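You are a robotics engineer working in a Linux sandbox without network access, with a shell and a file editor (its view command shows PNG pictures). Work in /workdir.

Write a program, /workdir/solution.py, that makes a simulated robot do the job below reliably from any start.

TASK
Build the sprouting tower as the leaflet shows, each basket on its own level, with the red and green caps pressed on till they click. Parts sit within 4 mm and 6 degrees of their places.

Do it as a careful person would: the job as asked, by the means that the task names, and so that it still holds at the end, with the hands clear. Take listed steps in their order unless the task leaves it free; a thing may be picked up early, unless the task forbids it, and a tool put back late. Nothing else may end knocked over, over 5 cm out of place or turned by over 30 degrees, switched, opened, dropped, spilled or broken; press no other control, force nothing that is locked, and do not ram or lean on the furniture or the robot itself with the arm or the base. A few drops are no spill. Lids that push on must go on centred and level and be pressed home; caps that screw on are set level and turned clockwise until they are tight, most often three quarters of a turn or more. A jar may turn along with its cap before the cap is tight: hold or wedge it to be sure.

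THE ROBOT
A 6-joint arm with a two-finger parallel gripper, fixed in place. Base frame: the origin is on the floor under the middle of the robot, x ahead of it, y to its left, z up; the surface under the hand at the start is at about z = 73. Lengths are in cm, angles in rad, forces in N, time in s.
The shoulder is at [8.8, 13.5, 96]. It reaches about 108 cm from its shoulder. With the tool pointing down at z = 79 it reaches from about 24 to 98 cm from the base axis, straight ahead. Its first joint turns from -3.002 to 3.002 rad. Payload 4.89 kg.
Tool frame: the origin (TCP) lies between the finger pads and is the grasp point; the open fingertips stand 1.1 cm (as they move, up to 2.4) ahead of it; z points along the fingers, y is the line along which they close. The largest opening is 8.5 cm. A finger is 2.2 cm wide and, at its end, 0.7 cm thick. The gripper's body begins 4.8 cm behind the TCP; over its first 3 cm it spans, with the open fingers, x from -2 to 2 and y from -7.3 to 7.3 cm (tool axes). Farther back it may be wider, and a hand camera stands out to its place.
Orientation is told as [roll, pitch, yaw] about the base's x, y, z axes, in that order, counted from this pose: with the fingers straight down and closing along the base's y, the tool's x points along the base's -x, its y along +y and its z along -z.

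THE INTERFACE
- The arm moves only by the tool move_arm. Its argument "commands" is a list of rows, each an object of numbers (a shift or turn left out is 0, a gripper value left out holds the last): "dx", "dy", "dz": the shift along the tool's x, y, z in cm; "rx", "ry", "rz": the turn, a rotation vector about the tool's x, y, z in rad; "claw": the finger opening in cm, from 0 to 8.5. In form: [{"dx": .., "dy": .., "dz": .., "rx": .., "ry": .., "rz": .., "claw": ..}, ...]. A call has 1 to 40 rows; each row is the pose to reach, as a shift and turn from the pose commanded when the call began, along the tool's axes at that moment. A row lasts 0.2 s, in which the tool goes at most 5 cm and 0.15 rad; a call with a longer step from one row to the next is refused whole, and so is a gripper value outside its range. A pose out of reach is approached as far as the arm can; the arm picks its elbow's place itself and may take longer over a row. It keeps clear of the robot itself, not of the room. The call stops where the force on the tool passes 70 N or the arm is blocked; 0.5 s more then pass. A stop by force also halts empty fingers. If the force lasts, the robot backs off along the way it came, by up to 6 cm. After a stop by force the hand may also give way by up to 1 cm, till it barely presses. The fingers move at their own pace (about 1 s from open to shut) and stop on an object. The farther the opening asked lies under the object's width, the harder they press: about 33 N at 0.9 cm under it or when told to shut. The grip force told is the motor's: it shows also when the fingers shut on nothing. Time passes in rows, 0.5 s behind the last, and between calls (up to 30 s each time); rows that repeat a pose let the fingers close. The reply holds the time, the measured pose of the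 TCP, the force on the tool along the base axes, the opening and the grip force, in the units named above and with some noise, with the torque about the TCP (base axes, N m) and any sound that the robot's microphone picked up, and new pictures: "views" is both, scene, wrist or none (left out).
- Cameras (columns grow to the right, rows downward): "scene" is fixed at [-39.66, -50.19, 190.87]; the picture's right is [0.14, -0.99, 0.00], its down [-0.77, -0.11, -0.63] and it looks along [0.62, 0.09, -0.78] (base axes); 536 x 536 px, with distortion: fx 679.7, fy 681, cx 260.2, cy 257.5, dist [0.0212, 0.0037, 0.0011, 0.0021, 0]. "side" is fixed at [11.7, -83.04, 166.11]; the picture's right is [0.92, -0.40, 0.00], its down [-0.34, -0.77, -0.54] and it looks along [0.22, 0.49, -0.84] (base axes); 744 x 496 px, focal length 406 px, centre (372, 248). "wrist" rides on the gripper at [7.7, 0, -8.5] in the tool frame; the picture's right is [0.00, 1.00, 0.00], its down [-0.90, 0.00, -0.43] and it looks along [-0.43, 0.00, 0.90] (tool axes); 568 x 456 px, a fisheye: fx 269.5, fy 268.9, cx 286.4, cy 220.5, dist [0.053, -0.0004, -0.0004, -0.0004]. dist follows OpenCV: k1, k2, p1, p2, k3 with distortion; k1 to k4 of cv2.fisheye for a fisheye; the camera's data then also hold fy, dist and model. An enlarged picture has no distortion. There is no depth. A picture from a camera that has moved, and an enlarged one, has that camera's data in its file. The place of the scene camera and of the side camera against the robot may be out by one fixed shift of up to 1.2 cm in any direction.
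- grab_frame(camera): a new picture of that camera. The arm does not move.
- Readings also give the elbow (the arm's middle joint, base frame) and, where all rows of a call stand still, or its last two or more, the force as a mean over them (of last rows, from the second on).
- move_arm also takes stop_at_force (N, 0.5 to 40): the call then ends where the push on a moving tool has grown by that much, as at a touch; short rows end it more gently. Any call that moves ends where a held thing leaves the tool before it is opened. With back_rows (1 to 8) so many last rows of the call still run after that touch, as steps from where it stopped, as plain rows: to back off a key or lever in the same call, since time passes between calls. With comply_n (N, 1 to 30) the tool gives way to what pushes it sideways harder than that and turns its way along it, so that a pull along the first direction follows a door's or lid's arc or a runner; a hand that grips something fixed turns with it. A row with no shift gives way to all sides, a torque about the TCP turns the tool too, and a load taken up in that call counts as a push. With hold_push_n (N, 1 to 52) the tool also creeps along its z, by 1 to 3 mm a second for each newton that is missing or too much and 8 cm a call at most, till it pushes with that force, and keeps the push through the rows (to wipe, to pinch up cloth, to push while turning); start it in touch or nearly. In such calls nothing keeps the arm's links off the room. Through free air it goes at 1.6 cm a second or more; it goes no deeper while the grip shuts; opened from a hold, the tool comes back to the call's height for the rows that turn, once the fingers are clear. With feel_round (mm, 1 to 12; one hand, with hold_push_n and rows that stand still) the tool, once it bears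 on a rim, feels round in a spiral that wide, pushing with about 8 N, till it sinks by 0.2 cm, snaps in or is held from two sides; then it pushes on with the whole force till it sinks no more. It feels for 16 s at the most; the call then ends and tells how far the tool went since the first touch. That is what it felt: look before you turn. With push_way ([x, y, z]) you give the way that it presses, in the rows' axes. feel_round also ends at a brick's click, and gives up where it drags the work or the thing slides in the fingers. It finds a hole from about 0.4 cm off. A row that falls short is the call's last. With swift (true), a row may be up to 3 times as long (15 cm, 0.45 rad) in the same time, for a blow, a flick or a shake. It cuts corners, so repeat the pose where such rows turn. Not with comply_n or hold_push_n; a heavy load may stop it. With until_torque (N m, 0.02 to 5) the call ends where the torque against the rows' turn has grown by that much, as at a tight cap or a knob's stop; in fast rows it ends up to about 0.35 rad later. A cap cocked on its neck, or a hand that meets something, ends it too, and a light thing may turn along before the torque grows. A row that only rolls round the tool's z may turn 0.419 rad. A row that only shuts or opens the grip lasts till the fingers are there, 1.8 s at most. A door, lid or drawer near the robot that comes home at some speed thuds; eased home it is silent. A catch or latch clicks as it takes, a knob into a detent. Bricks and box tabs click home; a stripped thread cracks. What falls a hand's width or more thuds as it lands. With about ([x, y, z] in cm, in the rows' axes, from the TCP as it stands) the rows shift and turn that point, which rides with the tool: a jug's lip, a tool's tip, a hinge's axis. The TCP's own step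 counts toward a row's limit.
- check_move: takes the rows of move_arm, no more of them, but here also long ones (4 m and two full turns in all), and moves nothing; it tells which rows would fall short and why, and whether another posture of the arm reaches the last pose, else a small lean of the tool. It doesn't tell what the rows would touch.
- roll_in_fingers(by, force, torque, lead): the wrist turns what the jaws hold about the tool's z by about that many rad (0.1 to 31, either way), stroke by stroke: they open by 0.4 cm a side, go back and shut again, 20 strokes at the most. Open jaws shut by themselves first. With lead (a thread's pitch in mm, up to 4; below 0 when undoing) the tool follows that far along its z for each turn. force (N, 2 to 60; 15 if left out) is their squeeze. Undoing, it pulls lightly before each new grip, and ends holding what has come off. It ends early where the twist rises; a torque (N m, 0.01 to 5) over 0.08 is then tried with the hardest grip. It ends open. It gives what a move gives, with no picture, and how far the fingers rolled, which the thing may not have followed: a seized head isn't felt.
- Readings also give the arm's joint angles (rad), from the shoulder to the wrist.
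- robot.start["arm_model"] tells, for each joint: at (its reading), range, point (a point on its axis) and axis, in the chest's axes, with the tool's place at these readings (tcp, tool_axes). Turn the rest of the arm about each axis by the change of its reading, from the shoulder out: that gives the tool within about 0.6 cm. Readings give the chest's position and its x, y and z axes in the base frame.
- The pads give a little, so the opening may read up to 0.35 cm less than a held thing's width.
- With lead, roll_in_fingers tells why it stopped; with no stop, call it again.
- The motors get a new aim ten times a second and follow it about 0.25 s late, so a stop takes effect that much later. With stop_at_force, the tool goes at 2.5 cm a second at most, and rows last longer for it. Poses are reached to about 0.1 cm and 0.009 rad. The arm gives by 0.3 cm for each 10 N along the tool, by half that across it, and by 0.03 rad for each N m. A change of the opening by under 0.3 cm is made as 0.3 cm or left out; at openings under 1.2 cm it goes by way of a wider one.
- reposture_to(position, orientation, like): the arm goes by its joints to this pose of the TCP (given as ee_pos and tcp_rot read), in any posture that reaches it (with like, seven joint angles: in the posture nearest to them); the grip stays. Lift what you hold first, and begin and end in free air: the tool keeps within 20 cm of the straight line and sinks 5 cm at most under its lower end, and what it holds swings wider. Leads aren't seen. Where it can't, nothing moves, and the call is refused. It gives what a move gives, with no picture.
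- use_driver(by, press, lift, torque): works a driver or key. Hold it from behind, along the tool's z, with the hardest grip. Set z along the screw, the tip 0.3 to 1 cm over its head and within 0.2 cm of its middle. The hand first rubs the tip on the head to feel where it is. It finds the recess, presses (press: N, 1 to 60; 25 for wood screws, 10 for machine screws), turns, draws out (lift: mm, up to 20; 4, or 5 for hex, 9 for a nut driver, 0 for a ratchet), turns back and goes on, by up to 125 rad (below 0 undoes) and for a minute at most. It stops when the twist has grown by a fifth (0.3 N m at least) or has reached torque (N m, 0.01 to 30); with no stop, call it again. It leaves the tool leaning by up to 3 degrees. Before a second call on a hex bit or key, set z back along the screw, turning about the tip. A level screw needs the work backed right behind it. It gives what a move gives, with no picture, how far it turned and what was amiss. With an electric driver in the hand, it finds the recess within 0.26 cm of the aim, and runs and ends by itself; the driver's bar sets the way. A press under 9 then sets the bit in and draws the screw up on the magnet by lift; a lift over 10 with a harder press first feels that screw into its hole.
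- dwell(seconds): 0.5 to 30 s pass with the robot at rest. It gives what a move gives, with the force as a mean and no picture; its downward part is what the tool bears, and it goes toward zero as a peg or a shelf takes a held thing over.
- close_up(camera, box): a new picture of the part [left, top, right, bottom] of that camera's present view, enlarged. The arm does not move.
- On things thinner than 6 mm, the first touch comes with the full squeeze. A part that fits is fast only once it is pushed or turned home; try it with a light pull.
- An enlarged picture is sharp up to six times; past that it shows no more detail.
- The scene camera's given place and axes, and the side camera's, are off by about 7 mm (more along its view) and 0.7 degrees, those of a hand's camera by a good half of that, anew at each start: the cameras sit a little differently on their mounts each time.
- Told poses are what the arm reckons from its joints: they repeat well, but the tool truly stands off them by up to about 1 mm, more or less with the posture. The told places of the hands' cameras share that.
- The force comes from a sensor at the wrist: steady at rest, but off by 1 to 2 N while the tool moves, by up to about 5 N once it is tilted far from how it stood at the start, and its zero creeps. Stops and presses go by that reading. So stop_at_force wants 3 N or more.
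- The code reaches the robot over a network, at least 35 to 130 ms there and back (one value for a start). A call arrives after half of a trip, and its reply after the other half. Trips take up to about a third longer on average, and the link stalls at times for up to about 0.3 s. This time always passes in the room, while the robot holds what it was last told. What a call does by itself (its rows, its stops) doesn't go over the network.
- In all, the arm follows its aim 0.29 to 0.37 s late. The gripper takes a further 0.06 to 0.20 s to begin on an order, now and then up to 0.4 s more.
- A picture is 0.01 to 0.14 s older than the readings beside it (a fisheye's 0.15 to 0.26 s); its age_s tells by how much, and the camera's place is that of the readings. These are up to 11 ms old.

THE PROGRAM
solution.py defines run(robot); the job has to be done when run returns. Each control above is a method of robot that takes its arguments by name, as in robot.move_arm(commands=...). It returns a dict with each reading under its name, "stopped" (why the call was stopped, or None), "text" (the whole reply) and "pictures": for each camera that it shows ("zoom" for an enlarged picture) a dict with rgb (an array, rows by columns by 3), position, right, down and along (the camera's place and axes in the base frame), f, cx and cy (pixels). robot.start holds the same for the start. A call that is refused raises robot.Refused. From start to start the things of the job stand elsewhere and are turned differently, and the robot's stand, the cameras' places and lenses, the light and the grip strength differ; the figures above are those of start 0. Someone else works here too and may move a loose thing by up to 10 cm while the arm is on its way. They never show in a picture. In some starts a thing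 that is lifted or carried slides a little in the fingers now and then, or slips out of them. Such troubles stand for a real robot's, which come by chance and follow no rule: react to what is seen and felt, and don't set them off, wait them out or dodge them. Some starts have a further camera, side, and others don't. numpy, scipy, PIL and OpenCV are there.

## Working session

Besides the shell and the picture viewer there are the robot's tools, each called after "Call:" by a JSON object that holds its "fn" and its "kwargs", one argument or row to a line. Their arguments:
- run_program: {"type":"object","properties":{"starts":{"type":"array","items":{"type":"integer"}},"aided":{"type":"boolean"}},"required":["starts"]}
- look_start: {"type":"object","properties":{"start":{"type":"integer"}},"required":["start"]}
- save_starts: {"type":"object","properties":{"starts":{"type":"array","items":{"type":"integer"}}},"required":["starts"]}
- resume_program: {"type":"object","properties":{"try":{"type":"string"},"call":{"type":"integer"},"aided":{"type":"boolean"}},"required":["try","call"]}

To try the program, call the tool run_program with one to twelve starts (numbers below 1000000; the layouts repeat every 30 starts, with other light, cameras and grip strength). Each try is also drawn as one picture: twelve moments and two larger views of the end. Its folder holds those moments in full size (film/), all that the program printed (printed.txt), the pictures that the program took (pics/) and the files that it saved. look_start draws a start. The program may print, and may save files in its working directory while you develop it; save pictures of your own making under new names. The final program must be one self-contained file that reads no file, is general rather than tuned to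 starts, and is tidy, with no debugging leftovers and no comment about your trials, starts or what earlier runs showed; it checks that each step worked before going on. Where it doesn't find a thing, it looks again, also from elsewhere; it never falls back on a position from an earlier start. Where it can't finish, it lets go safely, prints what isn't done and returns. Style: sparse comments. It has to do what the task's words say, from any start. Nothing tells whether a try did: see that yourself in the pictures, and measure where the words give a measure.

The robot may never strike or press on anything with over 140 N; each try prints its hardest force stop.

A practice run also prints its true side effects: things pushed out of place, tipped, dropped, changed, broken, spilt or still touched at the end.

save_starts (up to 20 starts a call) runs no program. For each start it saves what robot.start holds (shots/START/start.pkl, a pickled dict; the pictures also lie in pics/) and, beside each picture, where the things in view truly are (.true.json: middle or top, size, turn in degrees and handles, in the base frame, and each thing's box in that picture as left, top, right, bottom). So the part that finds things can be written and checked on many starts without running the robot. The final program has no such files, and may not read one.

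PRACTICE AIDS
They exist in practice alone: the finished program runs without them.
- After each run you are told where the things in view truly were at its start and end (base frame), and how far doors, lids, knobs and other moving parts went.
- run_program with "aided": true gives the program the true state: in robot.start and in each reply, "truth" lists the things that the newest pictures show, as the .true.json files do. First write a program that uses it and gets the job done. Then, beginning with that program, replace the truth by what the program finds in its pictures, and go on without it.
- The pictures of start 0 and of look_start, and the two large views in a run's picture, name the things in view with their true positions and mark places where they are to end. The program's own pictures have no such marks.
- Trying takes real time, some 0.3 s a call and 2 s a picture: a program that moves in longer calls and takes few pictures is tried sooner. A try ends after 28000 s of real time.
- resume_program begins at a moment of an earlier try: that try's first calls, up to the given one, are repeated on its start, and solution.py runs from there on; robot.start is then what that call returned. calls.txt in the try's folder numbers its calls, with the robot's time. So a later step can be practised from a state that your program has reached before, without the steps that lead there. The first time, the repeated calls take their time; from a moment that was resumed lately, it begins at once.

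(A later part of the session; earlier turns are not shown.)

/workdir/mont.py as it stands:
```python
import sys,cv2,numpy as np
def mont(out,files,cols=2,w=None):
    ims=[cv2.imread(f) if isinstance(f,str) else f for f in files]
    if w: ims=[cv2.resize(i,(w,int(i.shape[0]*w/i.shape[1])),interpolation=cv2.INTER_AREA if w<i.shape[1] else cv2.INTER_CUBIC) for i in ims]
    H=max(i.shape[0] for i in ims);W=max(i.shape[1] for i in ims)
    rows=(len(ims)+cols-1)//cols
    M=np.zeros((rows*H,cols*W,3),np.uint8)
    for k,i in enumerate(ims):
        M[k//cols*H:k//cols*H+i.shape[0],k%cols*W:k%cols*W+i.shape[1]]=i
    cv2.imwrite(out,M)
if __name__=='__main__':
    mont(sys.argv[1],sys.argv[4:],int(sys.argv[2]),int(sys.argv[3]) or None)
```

View /workdir/start0/pics/000_scene.png

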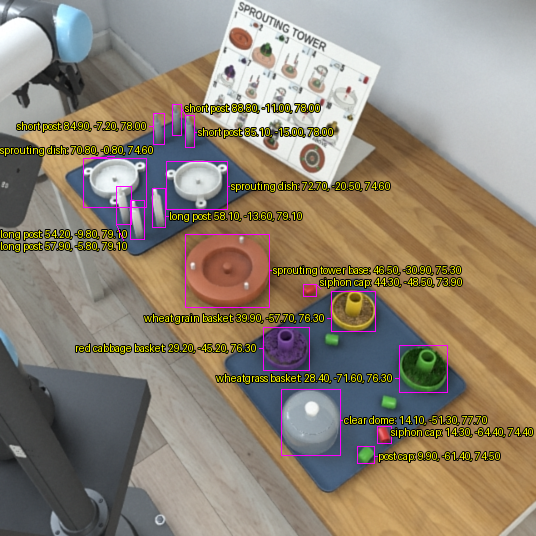

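View /workdir/tmp/a.png

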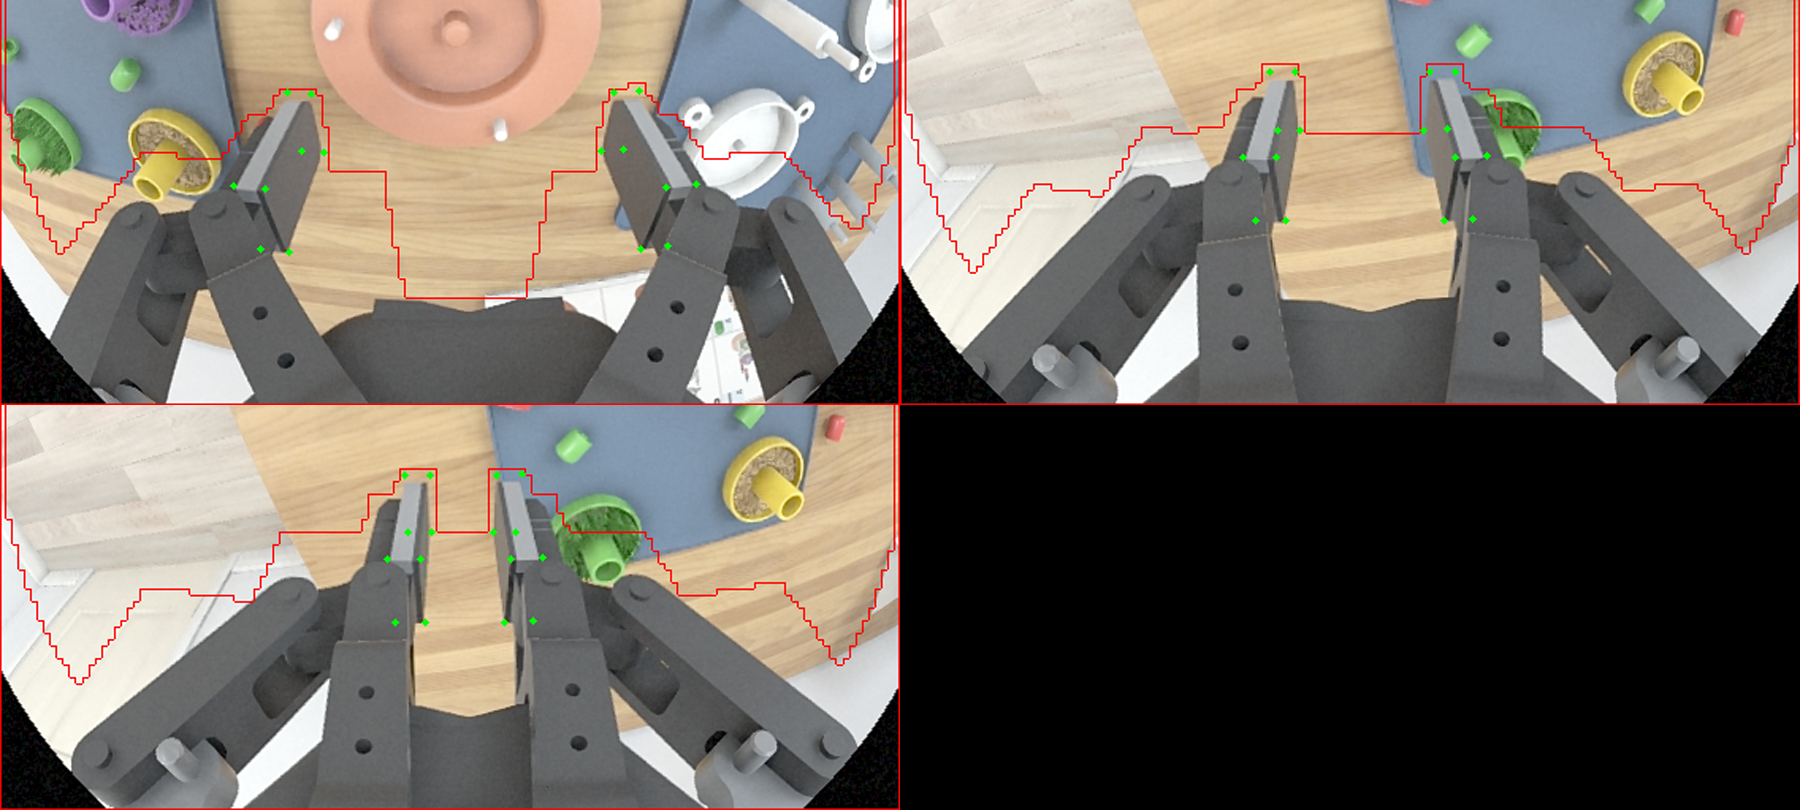

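```bash
cd /workdir && cat tr2.py && python tr2.py | head -60; python -c "
import pickle
s=pickle.load(open('shots/0/start.pkl','rb'))
print(s.keys()); print(s['arm_model']); print(s['text'])
"; cat shots/0/pics/*wrist*true.json | head -80
```

```text
import json,glob,pickle,sys,numpy as np
from scipy.spatial.transform import Rotation as Ro
np.set_printoptions(precision=4,suppress=True,linewidth=200)
for s in range(20):
    d=pickle.load(open(f'shots/{s}/start.pkl','rb'))
    seen={}
    for f in sorted(glob.glob(f'shots/{s}/pics/*.true.json')):
        for t in json.load(open(f))['things']:
            seen[(t['name'],tuple(t['centre']))]=t
    T=list(seen.values())
    g=lambda n:[t for t in T if n in t['name']]
    dd=lambda t:round(np.hypot(t['centre'][0]-6,t['centre'][1]))
    am=d['arm_model'];R=np.array(am['tool_axes']).T;p=np.array(am['tcp'])+[0,0,96]
    w=d['pictures']['wrist']
    print(s,'base',g('base')[0]['centre'],g('base')[0]['foot_top_z'],'short',[dd(t) for t in g('short')],'dish',[dd(t) for t in g('dish')],'long',[dd(t) for t in g('long')],'bask',[dd(t) for t in g('basket')],'dome',[dd(t) for t in g('dome')],'caps',[(dd(t),t['tilt']) for t in g('cap')],'yaw',g('long')[0]['yaw'],set(t['tilt'] for t in T if 'cap' not in t['name']),len(T))
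    print('     ',R.T@(w['position']-p),R.T@w['right'],R.T@w['along'],w['f'],w['cx'],w['cy'],w['dist'])
0 base [46.5, -30.9, 75.3] [73.0, 77.7] short [84, 79, 81] dish [65, 70] long [49, 54, 52] bask [75, 51, 67] dome [52] caps [(65, 90), (62, 90), (62, 90)] yaw -133.0 {0} 16
      [ 7.7308 -0.0108 -8.3885] [0.0023 1.     0.0007] [-0.4299  0.0004  0.9029] 269.5 286.4 220.5 [ 0.053  -0.0004 -0.0004 -0.0004]
1 base [44.3, -20.9, 75.3] [73.0, 77.7] short [81, 77, 77] dish [63, 69] long [46, 50, 50] bask [62, 35, 58] dome [43] caps [(54, 90), (56, 90), (48, 90)] yaw -133.0 {0} 16
      [ 7.7083 -0.0225 -8.4115] [0.     1.     0.0012] [-0.4312 -0.0011  0.9023] 269.5 286.4 220.5 [ 0.053  -0.0004 -0.0004 -0.0004]
2 base [54.6, -32.6, 75.3] [73.0, 77.7] short [92, 88, 88] dish [74, 80] long [57, 62, 61] bask [76, 51, 71] dome [58] caps [(50, 90), (80, 90), (60, 90)] yaw -136.0 {0} 16
      [ 7.7608 -0.0168 -8.3493] [0.0002 1.     0.0001] [-0.4304  0.0001  0.9026] 269.5 286.4 220.5 [ 0.053  -0.0004 -0.0004 -0.0004]
3 base [53.5, -34.4, 75.3] [73.0, 77.7] short [97, 93, 94] dish [78, 83] long [63, 68, 66] bask [81, 55, 75] dome [66] caps [(79, 90), (75, 90), (81, 90)] yaw -134.0 {0} 16
      [ 7.7102 -0.0079 -8.3816] [-0.0006  1.     -0.0007] [-0.4307  0.0004  0.9025] 269.5 286.4 220.5 [ 0.053  -0.0004 -0.0004 -0.0004]
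4 base [61.8, -28.5, 75.3] [73.0, 77.7] short [100, 95, 96] dish [81, 85] long [65, 70, 68] bask [79, 57, 77] dome [57] caps [(66, 90), (66, 90), (68, 90)] yaw -132.0 {0} 16
      [ 7.7041 -0.0214 -8.3854] [0.0006 1.     0.0007] [-0.4297 -0.0005  0.903 ] 269.5 286.4 220.5 [ 0.053  -0.0004 -0.0004 -0.0004]
5 base [52.1, -35.5, 75.3] [73.0, 77.7] short [89, 84, 86] dish [68, 75] long [54, 59, 57] bask [77, 53, 76] dome [61] caps [(66, 90), (60, 90), (66, 90)] yaw -138.0 {0} 16
      [ 7.7109 -0.0228 -8.3792] [0.0009 1.     0.0014] [-0.4307 -0.0009  0.9025] 269.5 286.4 220.5 [ 0.053  -0.0004 -0.0004 -0.0004]
6 base [54.8, -33.5, 75.3] [73.0, 77.7] short [94, 90, 91] dish [75, 80] long [60, 65, 63] bask [81, 55, 75] dome [61] caps [(73, 90), (70, 90), (78, 90)] yaw -135.0 {0} 16
      [ 7.7142 -0.0402 -8.3861] [-0.0001  1.      0.0001] [-0.4308 -0.0001  0.9025] 269.5 286.4 220.5 [ 0.053  -0.0004 -0.0004 -0.0004]
7 base [37.1, -22.6, 75.3] [73.0, 77.7] short [76, 72, 73] dish [58, 61] long [41, 46, 45] bask [64, 37, 57] dome [53] caps [(51, 90), (44, 90), (49, 90)] yaw -135.0 {0} 16
      [ 7.7008 -0.0249 -8.3892] [-0.0003  1.      0.0016] [-0.4302 -0.0016  0.9027] 269.5 286.4 220.5 [ 0.053  -0.0004 -0.0004 -0.0004]
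8 base [56.4, -28.9, 75.3] [73.0, 77.7] short [95, 91, 91] dish [77, 80] long [60, 64, 64] bask [75, 47, 70] dome [57] caps [(55, 90), (52, 90), (63, 90)] yaw -134.0 {0} 16
      [ 7.7009 -0.0164 -8.3893] [-0.0013  1.      0.0013] [-0.4289 -0.0019  0.9034] 269.5 286.4 220.5 [ 0.053  -0.0004 -0.0004 -0.0004]
9 base [42.8, -34.7, 75.3] [73.0, 77.7] short [81, 76, 78] dish [62, 67] long [47, 51, 49] bask [77, 50, 72] dome [56] caps [(64, 90), (67, 90), (65, 90)] yaw -136.0 {0} 16
      [ 7.6934 -0.0241 -8.3969] [-0.001  1.    -0.   ] [-0.4318 -0.0004  0.902 ] 269.5 286.4 220.5 [ 0.053  -0.0004 -0.0004 -0.0004]
10 base [52.3, -28.2, 75.3] [73.0, 77.7] short [89, 85, 86] dish [69, 75] long [55, 60, 58] bask [77, 51, 72] dome [58] caps [(58, 90), (70, 90), (67, 90)] yaw -136.0 {0} 16
      [ 7.7107 -0.0227 -8.3985] [-0.0001  1.     -0.0002] [-0.432   0.0001  0.9019] 269.5 286.4 220.5 [ 0.053  -0.0004 -0.0004 -0.0004]
11 base [53.2, -24.0, 75.3] [73.0, 77.7] short [82, 78, 79] dish [65, 67] long [48, 52, 52] bask [66, 44, 61] dome [47] caps [(54, 90), (59, 90), (56, 90)] yaw -135.0 {0} 16
      [ 7.7183 -0.0257 -8.4115] [0.0001 1.     0.0005] [-0.4308 -0.0003  0.9024] 269.5 286.4 220.5 [ 0.053  -0.0004 -0.0004 -0.0004]
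12 base [46.7, -26.1, 75.3] [73.0, 77.7] short [81, 77, 77] dish [63, 66] long [46, 51, 50] bask [67, 39, 58] dome [50] caps [(53, 90), (51, 90), (58, 90)] yaw -133.0 {0} 16
      [ 7.7217 -0.0367 -8.3885] [ 0.0017  1.     -0.0005] [-0.4309  0.0012  0.9025] 269.5 286.4 220.5 [ 0.053  -0.0004 -0.0004 -0.0004]
13 base [48.6, -28.3, 75.3] [73.0, 77.7] short [83, 79, 79] dish [65, 68] long [48, 53, 52] bask [68, 43, 62] dome [50] caps [(52, 90), (49, 90), (54, 90)] yaw -133.0 {0} 16
      [ 7.7    -0.0181 -8.41  ] [0.0014 1.     0.0002] [-0.4322  0.0004  0.9018] 269.5 286.4 220.5 [ 0.053  -0.0004 -0.0004 -0.0004]
14 base [36.6, -31.0, 75.3] [73.0, 77.7] short [78, 74, 75] dish [60, 64] long [43, 48, 47] bask [69, 47, 63] dome [57] caps [(55, 90), (60, 90), (50, 90)] yaw -137.0 {0} 16
      [ 7.7117 -0.0157 -8.3985] [-0.0002  1.      0.0007] [-0.4297 -0.0007  0.903 ] 269.5 286.4 220.5 [ 0.053  -0.0004 -0.0004 -0.0004]
15 base [53.6, -23.9, 75.3] [73.0, 77.7] short [90, 86, 86] dish [73, 74] long [55, 59, 59] bask [70, 44, 65] dome [52] caps [(51, 90), (69, 90), (62, 90)] yaw -138.0 {0} 16
      [ 7.7149 -0.0286 -8.3947] [-0.0005  1.     -0.0011] [-0.431   0.0008  0.9024] 269.5 286.4 220.5 [ 0.053  -0.0004 -0.0004 -0.0004]
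16 base [52.2, -40.2, 75.3] [73.0, 77.7] short [87, 83, 85] dish [68, 75] long [54, 59, 56] bask [79, 51, 72] dome [62] caps [(70, 90), (68, 90), (78, 90)] yaw -130.0 {0} 16
      [ 7.7192 -0.002  -8.4108] [0.0006 1.     0.0006] [-0.4305 -0.0004  0.9025] 269.5 286.4 220.5 [ 0.053  -0.0004 -0.0004 -0.0004]
17 base [53.1, -22.7, 75.3] [73.0, 77.7] short [86, 83, 82] dish [70, 70] long [52, 55, 56] bask [66, 40, 61] dome [47] caps [(50, 90), (59, 90), (62, 90)] yaw -142.0 {0} 16
      [ 7.7275 -0.0241 -8.3923] [-0.0004  1.      0.0003] [-0.4306 -0.0004  0.9026] 269.5 286.4 220.5 [ 0.053  -0.0004 -0.0004 -0.0004]
18 base [52.9, -21.4, 75.3] [73.0, 77.7] short [87, 84, 84] dish [70, 73] long [53, 57, 57] bask [64, 40, 61] dome [49] caps [(51, 90), (59, 90), (36, 90)] yaw -134.0 {0} 16
      [ 7.7175 -0.0264 -8.4123] [ 0.0014  1.     -0.0017] [-0.4316  0.0022  0.902 ] 269.5 286.4 220.5 [ 0.053  -0.0004 -0.0004 -0.0004]
19 base [44.9, -24.4, 75.3] [73.0, 77.7] short [78, 74, 74] dish [60, 65] long [43, 47, 47] bask [62, 35, 56] dome [44] caps [(47, 90), (42, 90), (59, 90)] yaw -136.0 {0} 16
      [ 7.7075 -0.009  -8.4223] [-0.0003  1.      0.0013] [-0.4311 -0.0012  0.9023] 269.5 286.4 220.5 [ 0.053  -0.0004 -0.0004 -0.0004]
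dict_keys(['stopped', 'text', 'time', 'ee_pos', 'tcp_rot', 'force', 'wrist_torque', 'width', 'finger_force', 'joint angles', 'elbow', 'chest position', 'chest axes', 'pictures', 'arm_model'])
{'at': [-0.20735, -0.00995, 0.0, 1.7544, 1.7455, 1.57062, -0.20735], 'range': [[-2.96706, 2.96706], [-1.65806, 1.95477], [0.0, 0.0], [0.03491, 2.86234], [-1.15192, 4.76475], [-2.96706, 2.96706], [-3.05433, 3.05433]], 'point': [[6.0, 0.0, 0.0], [8.84, 13.5, 0.0], [8.84, 13.5, 0.0], [5.73, 0.77, 42.5], [43.51, -7.18, 35.73], [46.13, 5.25, 35.73], [55.93, 3.19, 25.74]], 'axis': [[0.0, 0.0, 1.0], [0.2059, 0.9786, 0.0], [0.0, 0.0, 0.0], [0.2059, 0.9786, 0.0], [-0.2059, -0.9786, 0.0], [-0.9786, 0.2059, -0.001], [0.0011, 0.0, -1.0]], 'slides': [False, False, False, False, False, False, False], 'tcp': [55.94, 3.19, 11.53], 'tool_axes': [[-1.0, 0.0001, -0.0011], [0.0001, 1.0, 0.0], [0.0011, 0.0, -1.0]]}
time: 0.0
ee_pos: [55.95, 3.2, 107.54]
tcp_rot: [0.0, -0.002, 0.0]
force: [0.0, 0.0, 0.0]
wrist_torque: [0.0, 0.0, 0.0]
width: 8.53
finger_force: 0.1
joint angles: [-0.208, -0.01, 0.0, 1.754, 1.745, 1.571, -0.208]
elbow: [5.7, 0.82, 138.5]
chest position: [-0.0, 0.01, 95.99]
chest axes: [[1.0, 0.0, 0.0], [0.0, 1.0, 0.0], [0.0, 0.0, 1.0]]
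{"time_s": 0.0, "things": [{"name": "sprouting tower base", "centre": [46.5, -30.9, 75.3], "size": [17.6, 17.6, 4.7], "yaw": 13.0, "tilt": 0, "foot_top_z": [73.0, 77.7], "box": [38, 40, 146, 166]}, {"name": "wheatgrass basket", "centre": [28.4, -71.6, 76.3], "size": [8.8, 8.8, 5.6], "yaw": 178.0, "tilt": 0, "foot_top_z": [73.5, 79.1]}, {"name": "long post", "centre": [54.2, -9.8, 79.1], "size": [1.8, 1.7, 11.2], "yaw": -133.0, "tilt": 0, "foot_top_z": [73.5, 84.7], "box": [179, 133, 211, 157]}, {"name": "long post", "centre": [58.1, -13.6, 79.1], "size": [1.8, 1.7, 11.2], "yaw": -133.0, "tilt": 0, "foot_top_z": [73.5, 84.7], "box": [157, 158, 192, 188]}, {"name": "long post", "centre": [57.9, -5.8, 79.1], "size": [1.8, 1.7, 11.2], "yaw": -133.0, "tilt": 0, "foot_top_z": [73.5, 84.7], "box": [212, 156, 237, 185]}, {"name": "sprouting dish", "centre": [70.8, -0.8, 74.6], "size": [14.7, 13.8, 2.2], "yaw": -133.0, "tilt": 0, "foot_top_z": [73.5, 75.7], "box": [238, 184, 317, 260]}, {"name": "red cabbage basket", "centre": [29.2, -45.2, 76.3], "size": [8.8, 8.8, 5.6], "yaw": 150.0, "tilt": 0, "foot_top_z": [73.5, 79.1], "box": [-10, -6, 62, 75]}, {"name": "short post", "centre": [88.8, -11.0, 78.0], "size": [1.8, 1.7, 9.0], "yaw": -133.0, "tilt": 0, "foot_top_z": [73.5, 82.5], "box": [210, 301, 228, 338]}, {"name": "short post", "centre": [84.9, -7.2, 78.0], "size": [1.8, 1.7, 9.0], "yaw": -133.0, "tilt": 0, "foot_top_z": [73.5, 82.5], "box": [227, 287, 243, 325]}, {"name": "short post", "centre": [85.1, -15.0, 78.0], "size": [1.8, 1.7, 9.0], "yaw": -133.0, "tilt": 0, "foot_top_z": [73.5, 82.5]}, {"name": "sprouting dish", "centre": [72.7, -20.5, 74.6], "size": [14.7, 13.8, 2.2], "yaw": -133.0, "tilt": 0, "foot_top_z": [73.5, 75.7], "box": [137, 195, 210, 268]}, {"name": "wheat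 grain basket", "centre": [39.9, -57.7, 76.3], "size": [8.8, 8.8, 5.6], "yaw": -136.0, "tilt": 0, "foot_top_z": [73.5, 79.1], "box": [-30, 68, 21, 132]}, {"name": "clear dome", "centre": [14.1, -51.3, 77.7], "size": [10.2, 10.2, 8.4], "yaw": -61.0, "tilt": 0, "foot_top_z": [73.5, 81.9], "box": [10, -41, 38, -1]}, {"name": "siphon cap", "centre": [14.3, -64.4, 74.4], "size": [1.8, 1.7, 2.4], "yaw": 109.0, "tilt": 90, "foot_top_z": [73.5, 75.2]}, {"name": "siphon cap", "centre": [44.3, -48.5, 73.9], "size": [1.8, 1.7, 2.4], "yaw": 35.0, "tilt": 90, "foot_top_z": [72.6, 75.1], "box": [19, 103, 34, 121]}, {"name": "post cap", "centre": [9.9, -61.4, 74.5], "size": [2.0, 1.9, 2.4], "yaw": -124.0, "tilt": 90, "foot_top_z": [73.5, 75.4]}]}
```

```bash
cd /workdir && python -c "
import pickle,numpy as np
np.set_printoptions(precision=2,suppress=True,linewidth=200)
for s in range(20):
    d=pickle.load(open(f'shots/{s}/start.pkl','rb')); P=np.array(d['arm_model']['point'])
    print(s,d['chest position'],d['chest axes'][0],P[0],d['ee_pos'],d['tcp_rot'],round(np.linalg.norm(P[3]-P[1]),2),round(np.linalg.norm(P[4]-P[3]),2),d['width'],list(d['pictures']))
"; ls runs/003_start0/pics | head; cat runs/003_start0/pics/*zoom.json | head -3; head -20 runs/003_start0/calls.txt
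python mont.py tmp/a.png 5 380 $(for s in 1 2 3 4 5 6 7 8 9 10 11 12 13 14 15 16 17 18 19 0; do echo shots/$s/pics/000_scene.png; done)
```

```text
0 [-0.0, 0.01, 95.99] [1.0, 0.0, 0.0] [6. 0. 0.] [55.95, 3.2, 107.54] [0.0, -0.002, 0.0] 44.47 39.2 8.53 ['scene', 'wrist', 'side']
1 [0.01, 0.02, 95.99] [1.0, 0.0, 0.0] [6. 0. 0.] [22.11, -44.86, 104.62] [0.0, 0.0, 0.0] 44.48 39.2 8.52 ['scene', 'wrist', 'side']
2 [0.01, -0.01, 95.99] [1.0, 0.0, 0.0] [6. 0. 0.] [55.93, 3.05, 101.86] [0.002, 0.0, -0.002] 44.47 39.2 8.5 ['scene', 'wrist', 'side']
3 [-0.02, 0.0, 96.01] [1.0, 0.0, 0.0] [6. 0. 0.] [55.58, 6.98, 98.13] [0.002, 0.002, 0.002] 44.48 39.2 8.52 ['scene', 'wrist', 'side']
4 [-0.01, 0.01, 96.01] [1.0, -0.0002, 0.0] [6. 0. 0.] [61.21, 11.11, 98.23] [0.0, 0.0, 0.0] 44.47 39.2 8.52 ['scene', 'wrist', 'side']
5 [0.01, -0.01, 96.01] [1.0, 0.0, 0.0] [6. 0. 0.] [25.91, -37.48, 100.99] [0.0, 0.0, 0.0] 44.48 39.19 8.51 ['scene', 'wrist', 'side']
6 [-0.02, -0.03, 96.0] [1.0, -0.0002, 0.0] [6. 0. 0.] [52.98, -10.67, 101.35] [0.0, -0.001, 0.0] 44.47 39.19 8.52 ['scene', 'wrist', 'side']
7 [0.01, -0.0, 96.0] [1.0, 0.0, 0.0] [6. 0. 0.] [5.74, -45.08, 108.68] [0.0, 0.0, 0.0] 44.47 39.2 8.52 ['scene', 'wrist', 'side']
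8 [0.01, 0.01, 96.01] [1.0, 0.0, 0.0] [6. 0. 0.] [59.99, -0.76, 101.53] [0.0, 0.0, 0.002] 44.48 39.2 8.52 ['scene', 'wrist', 'side']
9 [-0.0, -0.0, 96.0] [1.0, 0.0, 0.0] [6. 0. 0.] [9.96, -48.03, 104.81] [0.0, 0.0, 0.0] 44.47 39.2 8.51 ['scene', 'wrist', 'side']
10 [0.02, 0.01, 95.99] [1.0, 0.0, 0.0] [6. 0. 0.] [45.92, -37.99, 100.66] [0.002, -0.002, -0.002] 44.48 39.21 8.52 ['scene', 'wrist', 'side']
11 [0.0, 0.0, 95.99] [1.0, -0.0002, 0.0] [6. 0. 0.] [61.72, -17.53, 98.89] [0.0, 0.0, 0.0] 44.47 39.2 8.52 ['scene', 'wrist', 'side']
12 [0.01, 0.01, 96.02] [1.0, 0.0, 0.0] [6. 0. 0.] [37.26, -50.1, 103.09] [0.0, 0.0, 0.0] 44.47 39.2 8.52 ['scene', 'wrist', 'side']
13 [-0.01, 0.0, 96.0] [1.0, 0.0, 0.0] [6. 0. 0.] [22.23, -45.75, 103.86] [0.0, 0.0, 0.0] 44.47 39.2 8.51 ['scene', 'wrist', 'side']
14 [0.03, -0.0, 96.01] [1.0, 0.0, 0.0] [6. 0. 0.] [26.86, -38.92, 108.03] [0.0, 0.0, 0.0] 44.47 39.2 8.52 ['scene', 'wrist', 'side']
15 [0.01, 0.01, 95.99] [1.0, 0.0, 0.0] [6. 0. 0.] [56.03, -0.85, 103.16] [0.002, 0.0, -0.002] 44.48 39.2 8.53 ['scene', 'wrist', 'side']
16 [-0.01, -0.0, 95.98] [1.0, 0.0, 0.0] [6. 0. 0.] [15.73, -56.53, 108.05] [0.0, 0.0, 0.0] 44.47 39.2 8.51 ['scene', 'wrist', 'side']
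17 [-0.01, -0.01, 96.0] [1.0, 0.0, 0.0] [6. 0. 0.] [59.52, -9.9, 99.47] [0.0, 0.0, 0.0] 44.48 39.2 8.51 ['scene', 'wrist', 'side']
18 [-0.01, 0.01, 96.02] [1.0, 0.0, 0.0] [6. 0. 0.] [42.04, -26.73, 99.7] [0.0, 0.0, 0.0] 44.47 39.2 8.51 ['scene', 'wrist', 'side']
19 [-0.0, 0.0, 96.03] [1.0, -0.0002, 0.0] [6. 0. 0.] [53.73, -18.9, 98.95] [0.0, 0.0, 0.0] 44.47 39.19 8.51 ['scene', 'wrist', 'side']
000_scene.json
000_scene.png
000_side.json
000_side.png
000_wrist.json
000_wrist.png
005_wrist.json
005_wrist.png
006_zoom.json
006_zoom.png
{"position": [37.93, -23.69, 98.7], "right": [0.6435, 0.7655, 0.002], "down": [0.6888, -0.5802, 0.4347], "along": [0.3339, -0.2783, -0.9006], "f": 492.9, "cx": 285.9, "cy": 285.0, "age_s": 0.233}{"position": [37.3, -37.26, 98.81], "right": [-0.5649, 0.8252, 0.0006], "down": [0.7467, 0.5109, 0.4259], "along": [0.3511, 0.241, -0.9048], "f": 492.9, "cx": 285.9, "cy": 285.0, "age_s": 0.23}{"position": [46.73, -37.18, 100.61], "right": [-0.9995, -0.0302, 0.005], "down": [-0.0282, 0.9716, 0.2352], "along": [-0.012, 0.2349, -0.9719], "f": 492.9, "cx": 285.9, "cy": 285.0, "age_s": 0.215}{"position": [46.31, -30.83, 105.32], "right": [0.6437, 0.7653, 0.004], "down": [0.7652, -0.6437, 0.0091], "along": [0.0095, -0.0027, -0.9999], "f": 492.9, "cx": 285.9, "cy": 285.0, "age_s": 0.239}{"position": [50.8, -21.42, 96.92], "right": [0.9115, -0.4114, 0.0004], "down": [-0.3713, -0.8222, 0.4313], "along": [-0.1771, -0.3932, -0.9022], "f": 492.9, "cx": 285.9, "cy": 285.0, "age_s": 0.246}{"position": [50.29, -30.31, 100.96], "right": [0.1412, -0.99, 0.0027], "down": [-0.9794, -0.1393, 0.1466], "along": [-0.1448, -0.0233, -0.9892], "f": 492.9, "cx": 285.9, "cy": 285.0, "age_s": 0.218}{"position": [33.74, -20.12, 95.26], "right": [0.6425, 0.7664, 0.0013], "down": [0.5868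, -0.493, 0.6423], "along": [0.4929, -0.412, -0.7664], "f": 492.9, "cx": 285.9, "cy": 285.0, "age_s": 0.24}{"position": [61.35, -0.87, 94.5], "right": [-0.0041, 1.0, -0.0057], "down": [0.9037, 0.0062, 0.4282], "along": [0.4282, -0.0034, -0.9037], "f": 553.1, "cx": 286.2, "cy": 285.0, "age_s": 0.214}{"position": [70.73, -1.9, 96.53], "right": [-0.9979, 0.0653, -0.0008], "down": [0.0653, 0.9966, 0.0509], "along": [0.0041, 0.0507, -0.9987], "f": 553.1, "cx": 286.2, "cy": 285.0, "age_s": 0.219}{"position": [62.06, 6.46, 93.41], "right": [0.6419, 0.7668, -0.0028], "down": [0.6568, -0.5479, 0.5181], "along": [0.3957, -0.3344, -0.8552], "f": 553.1, "cx": 286.2, "cy": 285.0, "age_s": 0.223}{"position": [38.68, -9.76, 99.93], "right": [0.0003, 1.0, -0.0033], "down": [0.8026, 0.0017, 0.5964], "along": [0.5964, -0.0028, -0.8026], "f": 625.1, "cx": 286.2, "cy": 285.1, "age_s": 0.214}{"position": [48.42, 4.66, 99.93], "right": [0.9301, 0.3673, 0.0055], "down": [0.2907, -0.7449, 0.6006], "along": [0.2248, -0.557, -0.7995], "f": 625.1, "cx": 286.2, "cy": 285.1, "age_s": 0.223}{"position": [69.28, -7.19, 98.85], "right": [0.002, 1.0, -0.0018], "down": [0.8014, -0.0006, 0.5982], "along": [0.5982, -0.0026, -0.8014], "f": 625.1, "cx": 286.2, "cy": 285.1, "age_s": 0.226}{"position": [74.06, -18.37, 98.79], "right": [-0.7166, 0.6974, 0.0025], "down": [0.5598, 0.573, 0.5986], "along": [0.416, 0.4304, -0.801], "f": 625.1, "cx": 286.2, "cy": 285.1, "age_s": 0.237}{"position": [21.92, -61.44, 92.22], "right": [0.8404, 0.5421, 0.0041], "down": [0.4294, -0.6703, 0.6053], "along": [0.3309, -0.507, -0.7959], "f": 673.3, "cx": 286.4, "cy": 285.2, "age_s": 0.242}{"position": [28.75, -70.75, 96.37], "right": [0.9124, -0.4093, -0.0025], "down": [-0.4087, -0.9113, 0.0501], "along": [-0.0227, -0.0447, -0.9988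], "f": 673.3, "cx": 286.4, "cy": 285.2, "age_s": 0.235}{"position": [22.74, -35.15, 92.29], "right": [0.8389, 0.5442, -0.003], "down": [0.438, -0.6719, 0.5973], "along": [0.323, -0.5024, -0.802], "f": 673.3, "cx": 286.4, "cy": 285.2, "age_s": 0.239}{"position": [29.55, -44.35, 96.3], "right": [0.9085, -0.4179, 0.0002], "down": [-0.4174, -0.9075, 0.0469], "along": [-0.0193, -0.0428, -0.9989], "f": 673.3, "cx": 286.4, "cy": 285.2, "age_s": 0.223}{"position": [33.29, -47.62, 92.3], "right": [0.8387, 0.5446, 0.0019], "down": [0.4344, -0.6711, 0.6007], "along": [0.3284, -0.503, -0.7994], "f": 673.3, "cx": 286.4, "cy": 285.2, "age_s": 0.229}{"position": [40.28, -56.87, 96.36], "right": [0.9102, -0.4141, -0.0056], "down": [-0.4134, -0.9093, 0.0479], "along": [-0.0249, -0.0413, -0.9989], "f": 673.3, "cx": 286.4, "cy": 285.2, "age_s": 0.236}{"position": [6.93, -40.15, 95.27], "right": [0.841, 0.5411, 0.001], "down": [0.4322, -0.6728, 0.6005], "along": [0.3256, -0.5045, -0.7996], "f": 553.1, "cx": 286.2, "cy": 285.0, "age_s": 0.219}{"position": [14.51, -50.34, 99.68], "right": [0.9107, -0.4131, 0.0018], "down": [-0.4128, -0.9097, 0.0468], "along": [-0.0176, -0.0433, -0.9989], "f": 553.1, "cx": 286.2, "cy": 285.0, "age_s": 0.238}{"position": [39.62, -41.26, 92.01], "right": [0.8422, 0.5392, 0.0038], "down": [0.4859, -0.762, 0.4281], "along": [0.2338, -0.3587, -0.9037], "f": 1520.9, "cx": 289.0, "cy": 286.6, "age_s": 0.245}{"position": [44.68, -47.6, 93.89], "right": [0.9108, -0.4128, -0.0004], "down": [-0.4123, -0.9097, 0.049], "along": [-0.0206, -0.0444, -0.9988], "f": 1520.9, "cx": 289.0, "cy": 286.6, "age_s": 0.24}{"position": [5.82, -55.17, 95.16], "right": [0.8393, 0.5436, -0.0006], "down": [0.511, -0.7887, 0.342], "along": [0.1855, -0.2874, -0.9397], "f": 1520.9, "cx": 289.0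, "cy": 286.6, "age_s": 0.238}{"position": [10.27, -60.46, 96.53], "right": [0.9101, -0.4145, 0.0039], "down": [-0.4143, -0.9091, 0.0439], "along": [-0.0146, -0.0415, -0.9991], "f": 1520.9, "cx": 289.0, "cy": 286.6, "age_s": 0.235}1 1.1 s move_arm
2 4.1 s move_arm
3 5.2 s move_arm
4 5.2 s grab_frame
5 5.3 s close_up
6 6.4 s move_arm
7 9.6 s move_arm
8 10.7 s move_arm
9 10.7 s grab_frame
10 10.8 s close_up
11 11.9 s move_arm
12 14.4 s move_arm
13 15.6 s move_arm
14 15.6 s grab_frame
15 15.7 s close_up
16 18.6 s move_arm
17 19.9 s move_arm
18 22.8 s move_arm
19 23.9 s move_arm
20 24.0 s grab_frame
```

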